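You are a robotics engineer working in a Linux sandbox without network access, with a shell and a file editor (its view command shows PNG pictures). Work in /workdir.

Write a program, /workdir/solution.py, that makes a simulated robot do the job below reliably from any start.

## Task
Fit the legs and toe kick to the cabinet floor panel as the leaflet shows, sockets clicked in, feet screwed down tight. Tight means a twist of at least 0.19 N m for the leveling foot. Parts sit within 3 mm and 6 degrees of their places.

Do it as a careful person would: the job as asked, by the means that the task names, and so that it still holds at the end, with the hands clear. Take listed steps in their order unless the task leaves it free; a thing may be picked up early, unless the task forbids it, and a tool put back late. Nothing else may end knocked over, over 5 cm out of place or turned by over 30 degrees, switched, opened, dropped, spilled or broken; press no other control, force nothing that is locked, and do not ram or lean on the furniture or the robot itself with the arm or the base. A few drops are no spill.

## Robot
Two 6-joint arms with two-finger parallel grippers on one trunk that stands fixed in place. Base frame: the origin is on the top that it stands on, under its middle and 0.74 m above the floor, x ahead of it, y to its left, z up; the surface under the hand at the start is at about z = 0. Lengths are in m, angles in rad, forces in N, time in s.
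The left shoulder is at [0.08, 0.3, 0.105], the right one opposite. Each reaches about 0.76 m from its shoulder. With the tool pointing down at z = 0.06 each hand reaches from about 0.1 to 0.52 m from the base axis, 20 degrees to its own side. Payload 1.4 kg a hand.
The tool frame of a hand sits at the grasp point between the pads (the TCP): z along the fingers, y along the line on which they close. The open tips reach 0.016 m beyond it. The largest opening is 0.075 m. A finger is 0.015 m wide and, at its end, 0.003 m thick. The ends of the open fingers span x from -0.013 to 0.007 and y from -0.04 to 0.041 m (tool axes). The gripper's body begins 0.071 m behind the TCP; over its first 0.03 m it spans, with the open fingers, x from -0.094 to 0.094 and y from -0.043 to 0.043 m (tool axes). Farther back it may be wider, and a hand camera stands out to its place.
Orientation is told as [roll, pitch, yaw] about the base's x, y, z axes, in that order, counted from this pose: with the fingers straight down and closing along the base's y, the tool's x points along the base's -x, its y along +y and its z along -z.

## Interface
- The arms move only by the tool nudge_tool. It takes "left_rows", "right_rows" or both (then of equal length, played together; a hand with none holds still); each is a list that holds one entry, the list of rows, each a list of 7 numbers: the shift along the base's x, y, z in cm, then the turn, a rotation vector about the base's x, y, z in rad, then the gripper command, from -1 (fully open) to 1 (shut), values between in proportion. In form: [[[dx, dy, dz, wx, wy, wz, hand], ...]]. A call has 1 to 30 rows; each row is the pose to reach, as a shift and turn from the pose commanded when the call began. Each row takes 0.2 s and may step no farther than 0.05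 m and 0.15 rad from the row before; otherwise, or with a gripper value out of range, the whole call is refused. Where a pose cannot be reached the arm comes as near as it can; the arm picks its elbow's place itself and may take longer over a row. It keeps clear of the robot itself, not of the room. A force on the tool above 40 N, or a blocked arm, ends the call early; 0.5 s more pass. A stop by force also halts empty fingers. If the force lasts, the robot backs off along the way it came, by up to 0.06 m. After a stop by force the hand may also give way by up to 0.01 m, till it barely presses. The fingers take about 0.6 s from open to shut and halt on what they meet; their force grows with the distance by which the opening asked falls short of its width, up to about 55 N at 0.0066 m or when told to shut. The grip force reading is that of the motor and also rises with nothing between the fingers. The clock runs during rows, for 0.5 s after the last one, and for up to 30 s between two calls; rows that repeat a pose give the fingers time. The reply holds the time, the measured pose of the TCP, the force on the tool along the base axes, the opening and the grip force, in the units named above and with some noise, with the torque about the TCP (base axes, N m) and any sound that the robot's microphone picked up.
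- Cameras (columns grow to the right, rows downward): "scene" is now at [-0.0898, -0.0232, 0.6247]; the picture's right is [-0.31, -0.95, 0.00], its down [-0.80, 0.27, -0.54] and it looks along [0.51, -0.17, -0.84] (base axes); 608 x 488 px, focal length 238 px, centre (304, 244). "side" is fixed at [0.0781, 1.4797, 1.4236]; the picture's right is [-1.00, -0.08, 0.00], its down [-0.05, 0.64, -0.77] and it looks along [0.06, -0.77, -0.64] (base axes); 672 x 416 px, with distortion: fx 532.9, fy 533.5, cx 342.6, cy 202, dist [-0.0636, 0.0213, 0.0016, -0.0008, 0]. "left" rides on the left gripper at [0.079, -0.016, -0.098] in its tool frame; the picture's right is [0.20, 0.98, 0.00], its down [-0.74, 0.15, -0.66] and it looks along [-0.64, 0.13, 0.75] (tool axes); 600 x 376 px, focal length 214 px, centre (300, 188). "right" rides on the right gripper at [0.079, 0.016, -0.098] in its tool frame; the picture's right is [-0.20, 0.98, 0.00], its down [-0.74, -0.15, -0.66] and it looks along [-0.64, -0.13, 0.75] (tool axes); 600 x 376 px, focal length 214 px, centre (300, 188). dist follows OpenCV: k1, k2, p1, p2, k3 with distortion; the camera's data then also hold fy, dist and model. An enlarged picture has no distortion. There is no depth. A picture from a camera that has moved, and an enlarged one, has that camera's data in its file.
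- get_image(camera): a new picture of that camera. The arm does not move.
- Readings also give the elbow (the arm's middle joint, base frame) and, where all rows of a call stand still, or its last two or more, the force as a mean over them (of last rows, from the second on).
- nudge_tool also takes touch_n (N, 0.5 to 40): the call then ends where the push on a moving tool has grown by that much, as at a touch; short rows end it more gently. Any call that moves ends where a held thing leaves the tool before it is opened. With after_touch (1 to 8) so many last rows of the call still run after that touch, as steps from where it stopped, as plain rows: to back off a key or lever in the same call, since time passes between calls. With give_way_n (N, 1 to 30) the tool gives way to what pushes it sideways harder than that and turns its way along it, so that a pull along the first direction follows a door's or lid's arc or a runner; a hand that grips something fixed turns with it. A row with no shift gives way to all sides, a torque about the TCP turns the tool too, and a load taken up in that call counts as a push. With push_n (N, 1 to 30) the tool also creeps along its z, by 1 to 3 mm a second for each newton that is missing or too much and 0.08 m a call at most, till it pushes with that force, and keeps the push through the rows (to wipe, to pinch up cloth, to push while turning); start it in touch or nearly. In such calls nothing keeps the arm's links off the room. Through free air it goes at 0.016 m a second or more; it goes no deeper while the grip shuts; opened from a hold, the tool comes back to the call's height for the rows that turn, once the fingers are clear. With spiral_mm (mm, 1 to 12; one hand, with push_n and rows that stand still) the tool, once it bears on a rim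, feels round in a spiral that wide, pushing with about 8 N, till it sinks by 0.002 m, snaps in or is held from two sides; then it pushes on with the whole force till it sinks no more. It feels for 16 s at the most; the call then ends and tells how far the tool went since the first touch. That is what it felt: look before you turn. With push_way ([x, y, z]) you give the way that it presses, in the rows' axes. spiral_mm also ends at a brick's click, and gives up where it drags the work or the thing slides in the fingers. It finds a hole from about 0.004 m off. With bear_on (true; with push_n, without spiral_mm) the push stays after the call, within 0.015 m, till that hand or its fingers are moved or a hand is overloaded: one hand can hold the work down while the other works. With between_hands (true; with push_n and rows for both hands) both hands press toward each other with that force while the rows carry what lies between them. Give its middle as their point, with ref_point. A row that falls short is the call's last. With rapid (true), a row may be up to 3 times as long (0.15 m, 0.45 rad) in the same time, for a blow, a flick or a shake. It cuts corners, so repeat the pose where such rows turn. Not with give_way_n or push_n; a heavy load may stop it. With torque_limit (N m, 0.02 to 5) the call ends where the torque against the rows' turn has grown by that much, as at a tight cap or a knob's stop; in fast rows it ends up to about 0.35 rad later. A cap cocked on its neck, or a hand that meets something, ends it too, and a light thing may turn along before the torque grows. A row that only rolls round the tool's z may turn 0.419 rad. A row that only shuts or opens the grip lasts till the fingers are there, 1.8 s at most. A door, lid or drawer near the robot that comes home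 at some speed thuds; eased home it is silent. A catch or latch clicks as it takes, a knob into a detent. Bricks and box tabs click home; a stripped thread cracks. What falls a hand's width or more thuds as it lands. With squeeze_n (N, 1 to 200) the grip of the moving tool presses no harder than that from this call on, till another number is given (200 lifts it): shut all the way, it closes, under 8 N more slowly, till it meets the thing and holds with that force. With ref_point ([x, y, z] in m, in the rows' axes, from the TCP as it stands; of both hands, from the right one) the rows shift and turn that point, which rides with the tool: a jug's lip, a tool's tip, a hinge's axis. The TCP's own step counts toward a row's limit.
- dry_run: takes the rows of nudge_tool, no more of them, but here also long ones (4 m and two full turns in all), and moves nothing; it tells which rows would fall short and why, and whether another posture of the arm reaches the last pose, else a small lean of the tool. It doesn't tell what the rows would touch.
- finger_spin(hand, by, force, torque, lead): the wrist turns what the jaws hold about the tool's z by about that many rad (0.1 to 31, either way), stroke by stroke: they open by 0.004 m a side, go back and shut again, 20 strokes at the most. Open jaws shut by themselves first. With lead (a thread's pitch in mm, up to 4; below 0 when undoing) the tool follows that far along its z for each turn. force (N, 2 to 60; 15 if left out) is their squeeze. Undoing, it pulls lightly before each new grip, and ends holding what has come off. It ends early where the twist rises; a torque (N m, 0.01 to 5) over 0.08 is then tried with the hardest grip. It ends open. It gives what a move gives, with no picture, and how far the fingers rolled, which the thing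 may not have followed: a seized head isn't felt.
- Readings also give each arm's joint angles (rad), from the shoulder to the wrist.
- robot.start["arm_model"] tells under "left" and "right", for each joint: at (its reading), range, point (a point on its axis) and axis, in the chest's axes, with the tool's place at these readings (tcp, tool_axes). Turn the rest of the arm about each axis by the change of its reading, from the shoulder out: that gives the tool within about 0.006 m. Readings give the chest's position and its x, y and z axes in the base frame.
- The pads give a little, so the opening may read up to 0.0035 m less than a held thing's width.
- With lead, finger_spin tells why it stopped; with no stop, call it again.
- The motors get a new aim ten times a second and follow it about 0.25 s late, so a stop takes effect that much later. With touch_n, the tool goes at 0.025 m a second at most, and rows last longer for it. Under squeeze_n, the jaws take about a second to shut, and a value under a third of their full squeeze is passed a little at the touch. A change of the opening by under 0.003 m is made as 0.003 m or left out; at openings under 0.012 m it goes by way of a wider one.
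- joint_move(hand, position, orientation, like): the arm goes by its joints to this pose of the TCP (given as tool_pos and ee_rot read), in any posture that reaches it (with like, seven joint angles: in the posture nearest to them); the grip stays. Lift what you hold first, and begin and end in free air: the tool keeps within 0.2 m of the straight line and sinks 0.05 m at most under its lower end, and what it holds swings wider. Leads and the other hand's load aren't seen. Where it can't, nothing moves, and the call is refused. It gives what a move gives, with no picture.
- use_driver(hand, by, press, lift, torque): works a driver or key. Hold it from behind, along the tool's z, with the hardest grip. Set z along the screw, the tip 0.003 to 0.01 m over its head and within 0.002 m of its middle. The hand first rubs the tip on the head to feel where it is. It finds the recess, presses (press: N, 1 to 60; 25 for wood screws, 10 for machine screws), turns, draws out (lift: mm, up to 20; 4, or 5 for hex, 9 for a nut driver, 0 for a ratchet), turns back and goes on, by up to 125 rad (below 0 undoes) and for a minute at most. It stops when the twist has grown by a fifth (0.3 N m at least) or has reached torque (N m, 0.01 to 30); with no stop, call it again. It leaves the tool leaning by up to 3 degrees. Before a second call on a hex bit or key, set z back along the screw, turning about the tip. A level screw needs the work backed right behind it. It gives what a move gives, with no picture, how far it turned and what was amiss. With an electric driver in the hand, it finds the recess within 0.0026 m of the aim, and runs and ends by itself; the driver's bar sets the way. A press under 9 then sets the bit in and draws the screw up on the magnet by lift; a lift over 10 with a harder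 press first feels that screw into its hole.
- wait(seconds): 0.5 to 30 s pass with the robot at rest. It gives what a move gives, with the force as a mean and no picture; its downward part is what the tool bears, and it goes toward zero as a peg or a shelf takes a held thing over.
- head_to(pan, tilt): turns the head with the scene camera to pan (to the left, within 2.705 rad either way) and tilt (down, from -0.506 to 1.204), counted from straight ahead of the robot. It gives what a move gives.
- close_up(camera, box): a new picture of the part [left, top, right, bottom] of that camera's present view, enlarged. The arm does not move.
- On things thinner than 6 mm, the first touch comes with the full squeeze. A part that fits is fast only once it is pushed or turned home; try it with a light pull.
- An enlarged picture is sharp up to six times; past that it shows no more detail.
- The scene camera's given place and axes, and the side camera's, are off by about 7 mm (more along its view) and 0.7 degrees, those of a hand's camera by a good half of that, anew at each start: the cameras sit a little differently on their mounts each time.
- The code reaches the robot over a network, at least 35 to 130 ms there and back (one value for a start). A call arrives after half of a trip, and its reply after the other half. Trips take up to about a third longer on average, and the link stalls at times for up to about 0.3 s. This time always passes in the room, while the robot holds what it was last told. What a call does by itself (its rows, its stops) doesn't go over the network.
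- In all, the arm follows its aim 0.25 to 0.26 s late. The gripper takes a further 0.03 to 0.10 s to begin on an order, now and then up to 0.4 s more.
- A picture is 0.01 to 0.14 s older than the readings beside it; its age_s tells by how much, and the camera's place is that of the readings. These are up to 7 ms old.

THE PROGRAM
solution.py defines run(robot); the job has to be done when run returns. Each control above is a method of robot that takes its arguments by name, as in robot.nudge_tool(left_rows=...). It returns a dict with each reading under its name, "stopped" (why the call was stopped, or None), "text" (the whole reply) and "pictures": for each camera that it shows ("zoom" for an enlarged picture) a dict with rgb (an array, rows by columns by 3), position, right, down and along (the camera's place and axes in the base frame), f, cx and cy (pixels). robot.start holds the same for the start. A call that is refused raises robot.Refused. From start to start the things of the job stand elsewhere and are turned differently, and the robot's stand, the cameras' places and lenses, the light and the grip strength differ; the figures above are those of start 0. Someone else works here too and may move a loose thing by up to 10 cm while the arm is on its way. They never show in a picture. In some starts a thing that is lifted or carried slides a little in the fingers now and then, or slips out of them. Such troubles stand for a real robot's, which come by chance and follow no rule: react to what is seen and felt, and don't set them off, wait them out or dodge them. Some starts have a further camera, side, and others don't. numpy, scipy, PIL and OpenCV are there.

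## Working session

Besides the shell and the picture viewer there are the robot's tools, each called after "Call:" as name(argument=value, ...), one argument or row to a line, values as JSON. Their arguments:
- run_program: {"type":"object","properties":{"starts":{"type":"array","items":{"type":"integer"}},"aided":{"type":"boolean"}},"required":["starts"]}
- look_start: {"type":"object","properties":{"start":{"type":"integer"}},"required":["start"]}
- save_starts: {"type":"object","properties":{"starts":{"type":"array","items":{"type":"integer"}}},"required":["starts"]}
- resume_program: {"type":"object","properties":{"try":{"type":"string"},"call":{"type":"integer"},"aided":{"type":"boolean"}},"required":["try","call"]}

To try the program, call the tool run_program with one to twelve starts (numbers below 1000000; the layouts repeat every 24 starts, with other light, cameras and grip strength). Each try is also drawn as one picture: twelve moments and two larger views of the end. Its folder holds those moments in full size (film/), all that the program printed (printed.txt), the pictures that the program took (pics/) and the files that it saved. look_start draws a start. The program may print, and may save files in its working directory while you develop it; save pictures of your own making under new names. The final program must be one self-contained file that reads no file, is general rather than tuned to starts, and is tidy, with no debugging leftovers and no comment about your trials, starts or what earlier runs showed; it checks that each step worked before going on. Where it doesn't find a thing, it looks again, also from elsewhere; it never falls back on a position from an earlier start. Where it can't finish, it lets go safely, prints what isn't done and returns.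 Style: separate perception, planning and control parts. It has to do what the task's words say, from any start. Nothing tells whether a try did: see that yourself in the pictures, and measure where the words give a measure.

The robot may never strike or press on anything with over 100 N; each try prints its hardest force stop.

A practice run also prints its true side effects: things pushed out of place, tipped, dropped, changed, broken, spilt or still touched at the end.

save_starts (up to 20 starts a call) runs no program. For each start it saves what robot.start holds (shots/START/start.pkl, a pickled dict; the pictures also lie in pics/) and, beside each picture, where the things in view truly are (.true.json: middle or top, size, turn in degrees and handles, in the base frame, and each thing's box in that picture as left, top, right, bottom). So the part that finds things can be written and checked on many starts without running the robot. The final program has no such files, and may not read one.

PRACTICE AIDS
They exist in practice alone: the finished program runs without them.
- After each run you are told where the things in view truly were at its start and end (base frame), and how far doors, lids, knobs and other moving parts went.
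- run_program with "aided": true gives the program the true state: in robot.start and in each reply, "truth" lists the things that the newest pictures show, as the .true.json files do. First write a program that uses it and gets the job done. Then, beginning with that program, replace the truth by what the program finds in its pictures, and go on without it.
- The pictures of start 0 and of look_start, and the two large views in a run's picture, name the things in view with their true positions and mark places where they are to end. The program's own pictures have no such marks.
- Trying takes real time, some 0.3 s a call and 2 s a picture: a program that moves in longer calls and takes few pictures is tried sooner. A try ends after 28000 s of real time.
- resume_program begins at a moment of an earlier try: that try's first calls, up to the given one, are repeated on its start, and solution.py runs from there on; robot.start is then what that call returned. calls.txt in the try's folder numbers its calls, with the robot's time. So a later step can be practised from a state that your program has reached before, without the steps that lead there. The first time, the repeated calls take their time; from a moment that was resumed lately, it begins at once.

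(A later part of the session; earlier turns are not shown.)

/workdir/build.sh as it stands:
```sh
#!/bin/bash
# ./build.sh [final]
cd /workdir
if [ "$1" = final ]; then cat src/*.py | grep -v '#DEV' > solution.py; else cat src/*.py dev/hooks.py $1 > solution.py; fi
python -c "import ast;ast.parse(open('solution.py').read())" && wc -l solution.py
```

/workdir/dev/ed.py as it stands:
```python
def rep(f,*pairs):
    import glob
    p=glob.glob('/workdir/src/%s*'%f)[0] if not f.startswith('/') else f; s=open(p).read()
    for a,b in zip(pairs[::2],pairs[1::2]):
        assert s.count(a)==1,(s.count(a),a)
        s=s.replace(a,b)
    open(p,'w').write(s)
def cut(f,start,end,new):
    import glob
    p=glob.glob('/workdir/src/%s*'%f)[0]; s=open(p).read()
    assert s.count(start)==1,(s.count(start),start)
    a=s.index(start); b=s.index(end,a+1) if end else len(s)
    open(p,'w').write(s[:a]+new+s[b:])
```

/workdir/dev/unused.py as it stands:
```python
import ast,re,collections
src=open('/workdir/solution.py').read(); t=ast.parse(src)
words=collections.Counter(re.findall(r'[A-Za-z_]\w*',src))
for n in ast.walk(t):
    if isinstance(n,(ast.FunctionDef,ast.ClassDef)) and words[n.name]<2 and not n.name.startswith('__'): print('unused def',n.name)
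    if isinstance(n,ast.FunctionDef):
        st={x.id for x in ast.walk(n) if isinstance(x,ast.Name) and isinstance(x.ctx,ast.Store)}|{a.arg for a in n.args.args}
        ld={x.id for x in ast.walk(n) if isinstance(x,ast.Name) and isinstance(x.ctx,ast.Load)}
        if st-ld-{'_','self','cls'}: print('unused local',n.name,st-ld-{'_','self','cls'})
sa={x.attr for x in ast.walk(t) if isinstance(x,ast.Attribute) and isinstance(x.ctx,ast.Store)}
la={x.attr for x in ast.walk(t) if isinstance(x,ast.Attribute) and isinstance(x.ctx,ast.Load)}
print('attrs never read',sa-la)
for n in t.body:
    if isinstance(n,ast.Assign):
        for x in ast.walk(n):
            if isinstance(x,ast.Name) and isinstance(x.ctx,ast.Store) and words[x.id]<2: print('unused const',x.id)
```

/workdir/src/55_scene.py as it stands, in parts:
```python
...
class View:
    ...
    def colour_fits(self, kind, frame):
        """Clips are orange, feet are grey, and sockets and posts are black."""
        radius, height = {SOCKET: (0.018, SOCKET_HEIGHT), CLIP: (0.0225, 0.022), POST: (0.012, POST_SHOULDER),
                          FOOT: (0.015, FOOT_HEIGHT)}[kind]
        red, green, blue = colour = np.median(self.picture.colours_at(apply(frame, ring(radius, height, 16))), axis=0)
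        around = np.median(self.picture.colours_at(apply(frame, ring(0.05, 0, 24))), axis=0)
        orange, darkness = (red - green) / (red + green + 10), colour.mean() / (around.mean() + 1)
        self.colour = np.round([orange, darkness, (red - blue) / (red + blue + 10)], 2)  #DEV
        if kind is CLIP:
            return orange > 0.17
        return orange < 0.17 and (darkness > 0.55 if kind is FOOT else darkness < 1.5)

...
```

```bash
cd /workdir; cp src_bak_11/*.py src/; diff -r src src_bak_11 && echo same; ./build.sh final; awk 'length>120' solution.py | head; grep -nE "note|checkpoint|true_board|Logged|DEV|open\(|pickle" solution.py; cd dev; python unused.py; cd ..; sed -n 1,480p solution.py
```

```text
same
2589 solution.py
unused local colour_fits {'blue'}
attrs never read set()
"""Fit sockets, clips, posts, toe kick and feet to a cabinet floor panel, in the leaflet's order.

Perception fits edge models of the parts to the hand cameras' pictures and feeds one Kalman filter
that holds the parts' poses and each arm's calibration.  Planning picks grips, hand-overs and paths.
Control moves the arms and makes each joint by sight and feel.
"""
import contextlib
import functools
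import itertools
import re

import cv2
import numpy as np
from scipy.sparse.csgraph import dijkstra
from scipy.spatial import ConvexHull
from scipy.spatial.transform import Rotation

MM = 0.001
DEG = np.pi / 180
X, Y, Z = np.eye(3)
TOOL_DOWN = np.diag([-1.0, 1.0, -1.0])
HANDS = ("left", "right")
MAX_OPENING = 0.075


class Setback(Exception):
    """A step did not work this time and may be tried again."""


class DeadEnd(Setback):
    """There is no plan, or the grip that the part is held with leads nowhere."""


class Stopped(Setback):
    """The robot ended a move early."""


# ======================================================================================
# Geometry
# ======================================================================================

def rot(vector):
    vector = np.asarray(vector, float)
    return Rotation.from_rotvec(vector.reshape(-1, 3)).as_matrix().reshape(vector.shape + (3,))


def rotvec(matrix):
    return Rotation.from_matrix(matrix.reshape(-1, 3, 3)).as_rotvec().reshape(matrix.shape[:-1])


def pose(rotation=np.eye(3), position=(0, 0, 0)):
    """A 4 x 4 transform, or a stack of them."""
    rotation, position = np.asarray(rotation, float), np.asarray(position, float)
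    out = np.zeros(np.broadcast_shapes(rotation.shape[:-2], position.shape[:-1]) + (4, 4))
    out[..., :3, :3], out[..., :3, 3], out[..., 3, 3] = rotation, position, 1
    return out


def shift(x=0.0, y=0.0, z=0.0):
    return pose(position=(x, y, z))


def raised(frames, height):
    return pose(position=np.multiply.outer(height, Z)) @ frames


def spin(angle):
    return pose(rot(np.multiply.outer(angle, Z)))


def inverse(frame):
    back = np.swapaxes(frame[..., :3, :3], -1, -2)
    return pose(back, -(back @ frame[..., :3, 3:])[..., 0])


def apply(frame, points):
    return np.asarray(points, float) @ np.swapaxes(frame[..., :3, :3], -1, -2) + frame[..., None, :3, 3]


def nudged(frame, step):
    """The frame shifted by step[:3] and turned about its own origin by step[3:], in its parent's axes."""
    return pose(rot(step[..., 3:]) @ frame[:3, :3], frame[:3, 3] + step[..., :3])


def difference(to, start):
    """The step for which nudged(start, step) is the frame 'to'."""
    turn = rotvec(to[..., :3, :3] @ np.swapaxes(start[..., :3, :3], -1, -2))
    return np.concatenate([to[..., :3, 3] - start[..., :3, 3], turn], axis=-1)


def length(vectors):
    return np.linalg.norm(vectors, axis=-1)


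def wrapped(angle, period=2 * np.pi):
    return (angle + period / 2) % period - period / 2


def heading(frame):
    return np.arctan2(frame[1, 0], frame[0, 0])


def lean(frame):
    return np.arccos(np.clip(frame[2, 2], -1, 1))


def nearest_rotation(matrix):
    u, _, vt = np.linalg.svd(matrix)
    return u @ vt


def variances(*sigmas):
    return np.diag(np.hstack(sigmas) ** 2)


def ring(radius, z, count=32, centre=(0, 0)):
    angle = np.arange(count) * 2 * np.pi / count
    return np.c_[centre[0] + radius * np.cos(angle), centre[1] + radius * np.sin(angle), np.full(count, z)]


def circle_edge(radius, z, count=32, centre=(0, 0)):
    """Edge samples, each a point and its tangent."""
    unit = ring(1.0, 0.0, count)
    return np.c_[ring(radius, z, count, centre), np.cross(Z, unit)]


def line_edge(start, end, spacing=4 * MM):
    start, run = np.asarray(start, float), np.subtract(end, start)
    count = max(2, int(round(length(run) / spacing)))
    along = (np.arange(count) + 0.5) / count
    return np.c_[start + along[:, None] * run, np.tile(run / length(run), (count, 1))]


def loop_edge(corners, spacing=4 * MM):
    return np.vstack([line_edge(corners[i - 1], corners[i], spacing) for i in range(len(corners))])


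def rectangle(x0, x1, y0, y1, z):
    return np.array([(x0, y0, z), (x1, y0, z), (x1, y1, z), (x0, y1, z)])


class Solid:
    """A convex body, for telling what hides what."""

    def __init__(self, corners):
        self.corners = np.asarray(corners, float)
        self.planes = np.unique(np.round(ConvexHull(self.corners).equations, 6), axis=0)

    def hides(self, eye, points, margin):
        """Which of the sight lines from the eye to the points pass through the body, grown by the margin."""
        normals = self.planes[:, :3]
        outside = normals @ eye + self.planes[:, 3] - margin
        rate = (points - eye) @ normals.T
        crossing = -outside / np.where(np.abs(rate) < 1e-12, 1e-12, rate)
        enter = np.where(rate < 0, crossing, 0).max(axis=1)
        leave = np.where(rate >= 0, crossing, 1).min(axis=1)
        return np.maximum(enter, 0) < np.minimum(leave, 1)

    def distance(self, points):
        return (points @ self.planes[:, :3].T + self.planes[:, 3]).max(axis=-1)


class Cylinder(Solid):
    def __init__(self, radius, low, high):
        super().__init__(np.vstack([ring(radius, low, 24), ring(radius, high, 24)]))
        self.radius, self.low, self.high = radius, low, high

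    def distance(self, points):
        side = np.hypot(points[..., 0], points[..., 1]) - self.radius
        end = np.maximum(self.low - points[..., 2], points[..., 2] - self.high)
        return np.hypot(np.maximum(side, 0), np.maximum(end, 0)) + np.minimum(np.maximum(side, end), 0)

    def outline(self, eye):
        """The two straight edges of the side, as seen from the eye."""
        spread = np.arccos(min(1.0, self.radius / max(np.hypot(eye[0], eye[1]), 1e-6)))
        angles = np.arctan2(eye[1], eye[0]) + np.array([-spread, spread])
        feet = self.radius * np.c_[np.cos(angles), np.sin(angles)]
        return np.vstack([line_edge((*foot, self.low), (*foot, self.high), 3 * MM) for foot in feet])

    def skin(self):
        heights = np.linspace(self.low, self.high, 2 + int((self.high - self.low) / 0.02))
        return np.vstack([ring(self.radius, z, 10) for z in heights])


class Box(Solid):
    def __init__(self, x0, x1, y0, y1, z0, z1):
        super().__init__(np.vstack([rectangle(x0, x1, y0, y1, z0), rectangle(x0, x1, y0, y1, z1)]))
        self.low, self.high = np.array([x0, y0, z0]), np.array([x1, y1, z1])

    def distance(self, points):
        beyond = np.maximum(self.low - points, points - self.high)
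        return length(np.maximum(beyond, 0)) + np.minimum(beyond.max(axis=-1), 0)

    def edges(self, spacing=4 * MM):
        uprights = [line_edge(a, b, spacing) for a, b in zip(self.corners[:4], self.corners[4:])]
        return np.vstack([loop_edge(self.corners[:4], spacing), loop_edge(self.corners[4:], spacing)] + uprights)

    def skin(self):
        return np.vstack([self.corners, self.edges(0.015)[:, :3]])


class Shape:
    """A part's solids and the edges that show in a picture, in the part's own frame."""

    def __init__(self, solids, edges=(), outlined=()):
        self.solids, self.edges, self.outlined = solids, np.vstack([np.zeros((0, 6)), *edges]), outlined
        self.corners = np.vstack([self.edges[:, :3]] + [solid.corners for solid in solids])
        self.middle = (self.corners.min(axis=0) + self.corners.max(axis=0)) / 2
        self.radius = length(self.corners - self.middle).max()

    def hides(self, eye, points, margin):
        hidden = np.zeros(len(points), bool)
        for solid in self.solids:
            hidden |= solid.hides(eye, points, margin)
        return hidden

    def edges_from(self, eye):
        edges = np.vstack([self.edges] + [cylinder.outline(eye) for cylinder in self.outlined])
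        return edges[~self.hides(eye, edges[:, :3], -0.1 * MM)]

    def distance(self, points):
        return np.min([solid.distance(points) for solid in self.solids], axis=0)

    def skin(self):
        return np.vstack([solid.skin() for solid in self.solids])


# ======================================================================================
# The parts, the fixtures and the gripper.  A part's origin is the middle of its underside.
# ======================================================================================

PANEL_TOP = 0.018
HOLES = [(0.055, 0.135), (0.055, -0.135), (-0.075, 0.135), (-0.075, -0.135)]  # kick side first
SOCKET_SPIGOT, SOCKET_FLANGE_TOP, SOCKET_HEIGHT = 0.010, 0.014, 0.038
BARREL = SOCKET_HEIGHT - SOCKET_FLANGE_TOP
FLANGE_TOP = PANEL_TOP + SOCKET_FLANGE_TOP - SOCKET_SPIGOT  # of a fitted socket, over the table
CLIP_SLOT, CLIP_FLOOR, CLIP_HEIGHT = 0.0438, 0.003, 0.030
POST_SPIGOT, POST_SHOULDER, POST_HEIGHT = 0.025, 0.082, 0.106
FOOT_HUB, FOOT_HEIGHT = 0.028, 0.040
THREAD_LENGTH, THREAD_PITCH = 0.009, 0.003
BOARD_LENGTH, BOARD_THICKNESS, BOARD_HEIGHT = 0.380, 0.012, 0.076
FIXTURE_FLOOR, STAND_DEPTH = 0.004, 0.020
BOARD_PLAY = 15 * DEG  # how far the board can tip in its stands
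SHEET_RISE = np.array([0.149, 0.0, 0.262])
FINGER_TIP = 0.019
PAD = np.array([-0.003, 0.0, 0.006])


def turned_shape(steps, rims, extra_edges=(), extra_solids=()):
    """A stack of cylinders (radius, low, high) with visible rims (radius, height)."""
    cylinders = [Cylinder(*step) for step in steps]
    edges = [circle_edge(radius, z, int(12 + 1200 * radius)) for radius, z in rims]
    return Shape(cylinders + list(extra_solids), edges + list(extra_edges), cylinders)


def socket_shapes():
    steps = [(0.0165, 0, SOCKET_SPIGOT), (0.027, SOCKET_SPIGOT, SOCKET_FLANGE_TOP),
             (0.020, SOCKET_FLANGE_TOP, SOCKET_HEIGHT)]
    rims = [(0.0163, 0), (0.027, 0.0098), (0.027, 0.0138), (0.0201, 0.0138), (0.0201, SOCKET_HEIGHT)]
    bore = loop_edge(ring(0.0143, SOCKET_HEIGHT, 6), 2.5 * MM)
    return turned_shape(steps, rims, [bore]), turned_shape(steps, rims)


def clip_shapes():
    steps, rims = [(0.0245, 0, 0.022)], [(0.0245, 0), (0.0245, 0.022), (0.0206, 0.022)]
    near, far, wall, half = 0.0335, 0.053, 0.003, 0.016
    solids = [Box(0.02, near, -0.008, 0.008, 0, 0.022), Box(near, far, -half, half, 0, CLIP_FLOOR),
              Box(near, near + wall, -half, half, 0, 0.029), Box(far - wall, far, -half, half, 0, 0.029)]
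    edges = [line_edge((x, -half, z), (x, half, z), 3 * MM)
             for x, z in [(near, CLIP_HEIGHT), (far, CLIP_HEIGHT), (far, 0), (far - wall, CLIP_FLOOR)]]
    for side in (-1, 1):
        edges += [line_edge((x, side * half, CLIP_FLOOR), (x, side * half, 0.026))
                  for x in (near, near + wall, far - wall, far)]
        edges += [line_edge((near, side * half, 0), (far, side * half, 0)),
                  line_edge((0.025, side * 0.008, 0.022), (near, side * 0.008, 0.022))]
    return turned_shape(steps, rims, edges, solids), turned_shape(steps, rims)


def post_shapes():
    steps = [(0.018, POST_SPIGOT, POST_SHOULDER - MM), (0.0057, POST_SHOULDER, POST_HEIGHT - MM)]
    rims = [(0.018, 0.0252), (0.018, POST_SHOULDER - MM), (0.017, POST_SHOULDER), (0.0049, POST_HEIGHT)]
    corners = ring(0.0139, 0.0, 6)
    spigot = [loop_edge(corners, 2.5 * MM)] + [line_edge(c, c + 0.02 * Z, 3 * MM) for c in corners]
    whole = turned_shape(steps, rims, spigot, [Cylinder(0.0119, 0, POST_SPIGOT)])
    return whole, turned_shape(steps, rims)


def foot_shapes():
    shape = turned_shape([(0.018, 0, FOOT_HUB), (0.027, FOOT_HUB, FOOT_HEIGHT - 1.5 * MM)],
                         [(0.0178, 0), (0.027, FOOT_HUB), (0.0261, FOOT_HEIGHT)])
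    return shape, shape


def board_shapes():
    inset = 0.22 * MM  # its eased edges make it look a little smaller than it is
    half_thickness, half_length = BOARD_THICKNESS / 2 - inset, BOARD_LENGTH / 2 - inset
    box = Box(-half_thickness, half_thickness, -half_length, half_length, inset, BOARD_HEIGHT - inset)
    shape = Shape([box], [box.edges()])
    return shape, shape


def panel_shapes():
    box = Box(-0.12, 0.12, -0.19, 0.19, 0, PANEL_TOP)
    label = loop_edge(rectangle(0.0992, 0.119, -0.1, 0.1, PANEL_TOP))
    holes = [circle_edge(0.0173, PANEL_TOP, 36, hole) for hole in HOLES]
    return Shape([box], [loop_edge(box.corners[4:]), label] + holes), Shape([box], [label])


def leaflet_shapes():
    """The leaflet's stand; its origin is the middle of the sheet's lower edge and it leans toward +x."""
    sheet = 0.002 * Z + np.outer([-0.21, 0.21, 0.21, -0.21], Y) + np.outer([0, 0, 1, 1], SHEET_RISE)
    shape = Shape([Solid(np.vstack([sheet, rectangle(0.002, 0.19, -0.21, 0.21, 0)]))], [loop_edge(sheet, 6 * MM)])
    return shape, shape


class Kind:
    """What is known of a sort of part.

    The probe is the share of its shape that looks the same however the part is turned; the period is the turn
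    after which all of it does.  It is gripped across this width and at this height; rise is how far the hand
    keeps above it, or it above its seat, to be clear.  It is pushed home with one of the forces after the other.
    A flat part doesn't show how it is tilted to a camera that looks straight down on it.
    """

    def __init__(self, name, shapes, count, period, width=None, grip_height=None, rise=0.045, forces=(12, 20),
                 flat=False):
        self.name, self.count, self.period, self.flat = name, count, period, flat
        self.shape, self.probe = shapes
        self.width, self.grip_height, self.rise, self.forces = width, grip_height, rise, forces


SOCKET = Kind("leg socket", socket_shapes(), 4, np.pi / 3, 0.040, 0.032, forces=(28, 33, 37))
CLIP = Kind("kick board clip", clip_shapes(), 2, 2 * np.pi, 0.049, 0.017, flat=True)
POST = Kind("leg post", post_shapes(), 4, np.pi / 3, 0.036, 0.066, rise=0.065)
FOOT = Kind("leveling foot", foot_shapes(), 4, 10 * DEG, 0.054, 0.034, rise=0.038, forces=(7, 12), flat=True)
BOARD = Kind("toe kick board", board_shapes(), 1, np.pi, BOARD_THICKNESS, 0.055, forces=(8, 12))
PANEL = Kind("floor panel", panel_shapes(), 1, 2 * np.pi)
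LEAFLET = Kind("leaflet", leaflet_shapes(), 1, 2 * np.pi)
KINDS = (PANEL, BOARD, LEAFLET, SOCKET, CLIP, POST, FOOT)

STANDS = {POST: Shape([Cylinder(0.044, -FIXTURE_FLOOR, 0.016)]),
          BOARD: Shape([Box(-0.027, 0.027, y - 0.03, y + 0.03, -FIXTURE_FLOOR, STAND_DEPTH) for y in (-0.12, 0.12)])}
MAST = Shape([Cylinder(0.055, 0, 0.1), Cylinder(0.04, 0.1, 0.6)])
ARM_BASE = Shape([Cylinder(0.055, -0.1, 0.15), Box(-0.044, 0.044, -0.107, 0.107, -0.1, 0.03)])
TABLE = Shape([Box(-1, 1, -1, 1, -0.1, 0)])
RACK = Box(-0.1, 1, -1, -0.565, 0, 1)  # at the table's right-hand end; this and the bounds are told from the panel
SURROUNDINGS = Shape([RACK, Box(-1, 1, -1, -0.66, 0, 1), Box(-1, 1, 0.8, 1, 0, 1), Box(-1, -0.48, -1, 1, 0, 1)])
UNSEEN = Shape([Box(-1, 1, -1, 1, -1, 0.12)])

ENDS = np.array([0, np.pi])
BOARD_END = Box(-BOARD_THICKNESS / 2, BOARD_THICKNESS / 2, BOARD_LENGTH / 2 - 0.04, BOARD_LENGTH / 2, 0, BOARD_HEIGHT)

FINGER_TINT = np.array([1.1, 1.0, 0.88])  # their grey in the workshop's warm light
FINGER_SECTIONS = [(FINGER_TIP, -0.004, 0.003), (-0.008, -0.029, 0.007), (-0.033, -0.05, 0.017),
                   (-0.05, -0.071, 0.024), (-0.071, -0.089, 0.024)]  # height, back edge, thickness
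FINGER_OUTLINE = np.array([(-28.6, 0.7, -9.4), (-5.7, -0.1, 15.1), (5.0, 1.9, 18.8), (5.1, 7.6, -12.3),
                           (5.5, 22.1, -47.6)]) * MM


def finger_shape(side):
    """The finger on the tool's +y or -y side, with the origin on its pad."""
    cuts = [rectangle(back, 0.006, 0, side * thickness, z) for z, back, thickness in FINGER_SECTIONS]
    return Shape([Solid(np.vstack(pair)) for pair in zip(cuts, cuts[1:])])


def finger_edges(opening, eye):
    """The outlines of both fingers as the hand's camera sees them, in the tool's axes about the eye."""
    edges = []
    for side in (-1, 1):
        outline = FINGER_OUTLINE * (1, side, 1) + side * opening / 2 * Y - eye
        outline = outline if side * outline[0, 1] > 4 * MM else outline[2:]
        edges += [line_edge(a, b, 2 * MM) for a, b in zip(outline, outline[1:])]
    return Shape([], edges)


def finger_patches(opening):
    """Points in the tool's frame on the faces of both fingers that the hand's camera sees."""
    heights = np.linspace(-0.02, -0.045, 8)
    front = [(0.0055, 0.003 - share * (0.3 * z + 0.004), z) for z in heights for share in (0, 0.5, 1)]
    inner = [(x, 0, z) for z in heights for x in (0, -0.007, -0.014)]
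    return np.vstack([np.multiply(front + inner, (1, side, 1)) + side * opening / 2 * Y for side in (-1, 1)])


def hand_spheres(opening):
    """Centres in the tool's frame and radii of spheres that fill the fingers, the gripper's body and the camera."""
    finger = [(0.016, 0.0025, (-0.003, 0.004)), (0.006, 0.003, (-0.011, 0.003)),
              (-0.004, 0.004, (-0.02, -0.009, 0.002)), (-0.017, 0.006, (-0.029, -0.015, 0.0)),
              (-0.033, 0.0095, (-0.04, -0.022, -0.004)), (-0.052, 0.013, (-0.056, -0.034, -0.007)),
              (-0.065, 0.011, (-0.08,))]
    camera = [(0.083, -0.105), (0.055, -0.125), (0.02, -0.135)]
    spheres = [(x, side * (opening / 2 + 0.9 * r), z, r) for z, r, xs in finger for x in xs for side in (-1, 1)]
    spheres += [(x, y, -0.087, 0.023) for x in (-0.073, -0.044, -0.015) for y in (-0.027, 0, 0.027)]
    spheres += [(-0.044, 0, z, 0.036) for z in (-0.12, -0.15, -0.18)]
    spheres += [(x, y, z, 0.021) for x, z in camera for y in (-0.014, 0.014)]
    return np.array(spheres)


FINGERS = {side: finger_shape(side) for side in (-1, 1)}
PALM = Shape([Box(-0.094, 0.007, -0.05, 0.05, -0.11, -0.062)])


# ======================================================================================
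# Kinematics
# ======================================================================================

class Chain:
    """The six joints of one arm: a turning base, three parallel hinges, a wrist swing and a roll."""

    JOINTS = [0, 1, 3, 4, 5, 6]
    LEVEL = np.array([0, 0, np.pi / 2, 0, np.pi / 2, 0])
    MASSES = np.array([1.3, 0.9, 0.3, 0.35, 0.7])

    def __init__(self, model, chest):
        self.limits = np.array(model["range"])[self.JOINTS]
        self.start = self.zero = np.array(model["at"])[self.JOINTS]
        self.points = np.array(model["point"])[self.JOINTS] + chest
        self.axes = np.array(model["axis"])[self.JOINTS]
        self.axes /= length(self.axes)[:, None]
        self.tool = pose(nearest_rotation(np.transpose(model["tool_axes"])), np.add(model["tcp"], chest))
        tool, axes, points = self.frames(self.LEVEL)
        self.zero, self.points, self.axes = self.LEVEL, points, np.round(axes)
        self.tool = pose(np.round(tool[:3, :3]), tool[:3, 3])
        self.base = points[0, :2]
        self.wrist = np.array([points[4, 0], self.base[1], points[5, 2]])

    def frames(self, angles):
        """The tool's pose and each joint's axis and place, for one posture or a stack of them."""
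        angles = np.asarray(angles, float)
        turn, place = np.eye(3), np.zeros(angles.shape[:-1] + (3,))
        axes, points = [], []
        for i, (axis, point) in enumerate(zip(self.axes, self.points)):
            axes.append(np.broadcast_to(turn @ axis, place.shape))
            points.append(turn @ point + place)
            cross = np.cross(np.eye(3), axis)
            angle = (angles[..., i] - self.zero[i])[..., None, None]
            turn = turn @ (np.eye(3) + np.sin(angle) * cross + (1 - np.cos(angle)) * (cross @ cross))
            place = points[-1] - turn @ point
        return pose(turn, place) @ self.tool, np.stack(axes, axis=-2), np.stack(points, axis=-2)

    def forward(self, angles):
        return self.frames(angles)[0]

    def weight_torques(self, angles):
        tool, axes, points = self.frames(angles)
        centres = [(points[..., 1, :] + points[..., 2, :]) / 2, (points[..., 2, :] + points[..., 3, :]) / 2,
                   points[..., 3, :], points[..., 4, :], tool[..., :3, 3] - 0.11 * tool[..., :3, 2]]
        torques = np.zeros(np.shape(angles))
        for link, (centre, mass) in enumerate(zip(centres, self.MASSES), start=1):
            levers = centre[..., None, :] - points[..., :link + 1, :]
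            torques[..., :link + 1] += (np.cross(levers, -9.8 * mass * Z) * axes[..., :link + 1, :]).sum(axis=-1)
        return torques

    def backward(self, tool):
        """Joint angles for tool poses, elbow up; an elbow angle of zero where the arm is too short."""
        hand = tool @ inverse(self.tool)
        wrist = hand[..., :3, :3] @ self.wrist + hand[..., :3, 3]
        out = wrist[..., :2] - self.base
        bearing = np.arctan2(out[..., 1], out[..., 0])
        local = spin(-bearing)[..., :3, :3] @ hand[..., :3, :3]
        pitch = np.arctan2(-local[..., 2, 0], local[..., 0, 0])
        swing = np.arcsin(np.clip(local[..., 1, 0], -1, 1))
        roll = np.arctan2(-local[..., 1, 2], local[..., 1, 1])
        plane = self.points[:, 0] - self.base[0] + 1j * self.points[:, 2]
        upper, fore = plane[2] - plane[1], plane[3] - plane[2]
        span = length(out) + 1j * wrist[..., 2] - (self.wrist[0] - self.points[3, 0]) * np.exp(-1j * pitch) - plane[1]
        bend = np.arccos(np.clip((abs(span) ** 2 - abs(upper) ** 2 - abs(fore) ** 2) / (2 * abs(upper * fore)), -1, 1))
        shoulder = np.angle(upper * (abs(upper) + abs(fore) * np.exp(-1j * bend)) / span)
        elbow = bend - np.angle(upper / fore)
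        turns = [bearing * self.axes[0, 2], shoulder, elbow, wrapped(pitch - shoulder - elbow),
                 swing * self.axes[4, 2], roll * self.axes[5, 0]]
        angles = np.stack(turns, axis=-1) + self.zero
        angles[..., 2] *= bend > 0
        return angles

    def slack(self, angles):
        """How far the posture is from the nearest joint stop or from a stretched elbow."""
        room = np.minimum(angles - self.limits[:, 0], self.limits[:, 1] - angles).min(axis=-1)
        return np.minimum(room, angles[..., 2] - 0.55)
```

```bash
cd /workdir/dev; cat > e1.py <<'E'
from ed import *
rep('55','red, green, blue = colour = np.median','red, green, _ = colour = np.median','(red - blue) / (red + blue + 10)], 2)  #DEV','(red - colour[2]) / (red + colour[2] + 10)], 2)  #DEV')
E
python e1.py; cd ..; ./build.sh final; cd dev; python unused.py; cd ..; grep -v '#DEV' src/75_joints.py
```

```text
2589 solution.py
attrs never read set()


# ======================================================================================
# Control: making the joints
# ======================================================================================

JOLT = variances(0.3 * MM, 0.3 * MM, 0, 0, 0, 0.1 * DEG)


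class Joint:
    """Puts the part that an arm holds over a seat into it."""

    BEATS = np.arange(24)
    SWELL = np.r_[np.linspace(0.2, 1, 20), 0.8, 0.4, 0, 0]
    CIRCLING = np.c_[np.cos(1.05 * BEATS), np.sin(1.05 * BEATS), 0 * BEATS]
    STIR = 2.6 * SWELL[:, None] * CIRCLING
    WAG = 2.5 * DEG * np.outer(SWELL * np.sin(0.65 * BEATS), Z)
    ROCK = 2.5 * DEG * SWELL[::-1, None] * CIRCLING

    def __init__(self, arm, seat, turn, look=lambda: None):
        self.arm, self.part, self.seat, self.turn, self.look = arm, arm.load, seat, turn, look

    @property
    def home(self):
        return self.arm.scene.panel.frame @ self.seat.on_panel @ self.turn

    @property
    def height(self):
        return self.part.frame[2, 3] - self.home[2, 3]

    @property
    def offset(self):
        return (self.part.frame[:3, 3] - self.home[:3, 3]) * (1, 1, 0)

    @property
    def sunk(self):
        return self.seat.depth - self.height

    def tool(self, height, offset=np.zeros(3), turn=np.zeros(3)):
        """The tool's poses with the part so high over its place, and shifted and turned."""
        steps = np.broadcast_arrays(offset + np.multiply.outer(height, Z), turn)
        return nudged(self.home, np.concatenate(steps, axis=-1)) @ inverse(self.part.pose.value)

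    def rehearse(self):
        """Makes the downward stroke just short of the rim till the arm hits its mark, and looks from there."""
        for _ in range(3):
            miss = self.arm.descend(self.tool(self.seat.depth + 6 * MM))
            if length(miss[:2]) < 1.1 * MM and abs(miss[2]) < 1.5 * MM:
                break
        self.look()

    def stir(self, offset, force, width=1.0):
        self.arm.send(self.arm.pushing(self.tool(self.height - 1 * MM, offset, self.WAG), force, width * self.STIR))
        self.arm.scene.panel.loosen(4 * JOLT)

    def enter(self, attempt):
        """Sets the part on the opening and, unless it sinks in at once, stirs it about there under a light push.

        Each attempt aims a little elsewhere and stirs wider.
        """
        arm, aside = self.arm, attempt * 0.35 * MM * spin(2.4 * attempt)[:3, 0]
        arm.descend(self.tool(self.seat.depth - self.seat.lead_in, aside), self.seat.lead_in + 0.02, free=False)
        arm.scene.panel.loosen(JOLT)
        if self.sunk < 4.8 * MM:
            heights = self.height - np.array([0, 1, 2, 2]) * MM
            arm.send(arm.pushing(self.tool(heights, self.offset), np.array([3, 5, 5, 5])))
        if self.sunk < 3.8 * MM:
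            self.stir(aside, 5.0, 1 + 0.25 * attempt)
        return self.sunk > 2.4 * MM

    def line_up(self):
        """The clips leave the board free along its length: it is eased up and down till it is right there too."""
        for _ in range(4):
            self.look()
            if abs(self.offset @ self.home[:3, 1]) < 0.8 * MM or self.height > 6 * MM:
                return
            self.arm.descend(self.tool(3 * MM), 0.010)
            self.arm.lower(self.tool(0.0))

    def press(self, force):
        arm = self.arm
        arm.heard = ""
        with contextlib.suppress(Stopped):
            arm.lower(self.tool(0.0))
            arm.send(arm.pushing(self.tool(np.zeros(8)), force * np.array([2, 4, 6, 7, 8, 8, 8, 8]) / 8))
            if "snap" in arm.heard:  # it may have clicked in askew, so it is rocked flat
                arm.send(arm.pushing(self.tool(0.0, turn=self.ROCK), 0.8 * force))
            arm.send(arm.pushing(self.tool(np.zeros(3)), force * np.array([3, 2, 1]) / 4))
        arm.send(arm.postures(self.tool(np.zeros(2), self.offset)))

    def push_home(self):
        """Pushes the part ever harder, as long as it is in its opening.  Returns whether it is to stay there.

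        A foot that sticks half way is left to settle, since pulling it off might take the post along.
        """
        for force in self.part.kind.forces:
            self.press(force)
            if "snap" in self.arm.heard if self.seat.clicks else self.height < 3.5 * MM:
                return True
            self.look()
            if length(self.offset * self.seat.guided) > 3 * MM or self.sunk < 2 * MM:
                break
            if self.height < 1.3 * MM and lean(self.part.frame) < 3 * DEG:
                return True
            self.stir(np.zeros(3), 6.0)
        return self.part.kind is FOOT and self.height < self.seat.depth / 2

    def make(self):
        for attempt in range(5):
            self.rehearse()
            if self.enter(attempt) and self.push_home():
                return self.line_up() if self.part.kind is BOARD else None
            self.arm.rise(self.sunk + 0.012)
            if self.arm.adrift:
                self.arm.anchor(self.arm.model.angles)
            self.look()
        raise DeadEnd(f"the {self.part.kind.name} doesn't go in")


class Thread:
    """Screws a foot down its stud stroke by stroke, in short steps near the end, till the wrist feels it tight."""

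    TIGHT = 0.28
    GAP = 0.072

    def __init__(self, arm, foot, strokes):
        self.arm, self.foot, self.grip, self.sweep = arm, foot, strokes.grip, strokes.sweep
        self.running, self.strained = [0.12], 0.0

    @property
    def height(self):
        return self.foot.pose.value[2, 3] - (FLANGE_TOP + POST_SHOULDER)

    def tools(self, angles):
        """The tool's poses so far into a stroke."""
        upright = pose(self.arm.scene.panel.frame[:3, :3], self.foot.frame[:3, 3])
        return upright @ spin(-angles) @ self.grip

    def turn(self, start, end):
        """Turns the gripped foot on, and returns by how much the twist exceeds that of a running thread."""
        angles = np.linspace(start, end, 1 + int(np.ceil((end - start) / 0.13)))[1:]
        self.arm.send(self.arm.pushing(raised(self.tools(angles), -angles * THREAD_PITCH / (2 * np.pi)), 2.0))
        excess = self.arm.twist - np.median(self.running)
        if excess < 0.1:
            self.running.append(self.arm.twist)
        self.strained = self.strained + end - start if excess > 0.7 * self.TIGHT else 0.0
        return excess

    def stroke(self):
        """Returns the angle that the foot was turned by, and whether it is tight."""
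        far = self.height - self.sweep * THREAD_PITCH / (2 * np.pi) > 1.5 * MM
        angle, step = 0.0, self.sweep if far else 0.2
        while angle < self.sweep - 1e-6:
            start, angle = angle, min(self.sweep, angle + step)
            needed = self.TIGHT if self.strained else 1.3 * self.TIGHT  # one reading alone may be noise
            excess = self.turn(start, angle)
            if excess > needed or self.strained > 0.5:
                return angle, True
            step = float(np.clip(self.TIGHT + 0.03 - excess, 0.06, 0.2))
        return angle, False

    def tighten(self):
        arm = self.arm
        for _ in range(int(45 / self.sweep)):
            arm.set_grip(1.0)
            if not arm.holds(FOOT):
                raise Setback("the fingers missed the foot")
            angle, tight = self.stroke()
            arm.send(arm.postures(self.tools(np.array([angle] * 2))), grip_command(self.GAP))
            self.foot.pose.value = raised(self.foot.pose.value, -angle * THREAD_PITCH / (2 * np.pi))
            self.foot.loosen(variances(0.2 * MM, 0.2 * MM, 0.7 * MM, 0, 0, 0))
            arm.scene.panel.loosen(JOLT)
            arm.send(arm.spaced(arm.postures(self.tools(np.linspace(angle, 0, 9))), 0.035))
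            arm.look().track_all()
            if tight and self.height < 3 * MM:
                return
            if tight:
                raise Setback("the foot jams before it is down")
        raise Setback("the foot doesn't get tight")
```

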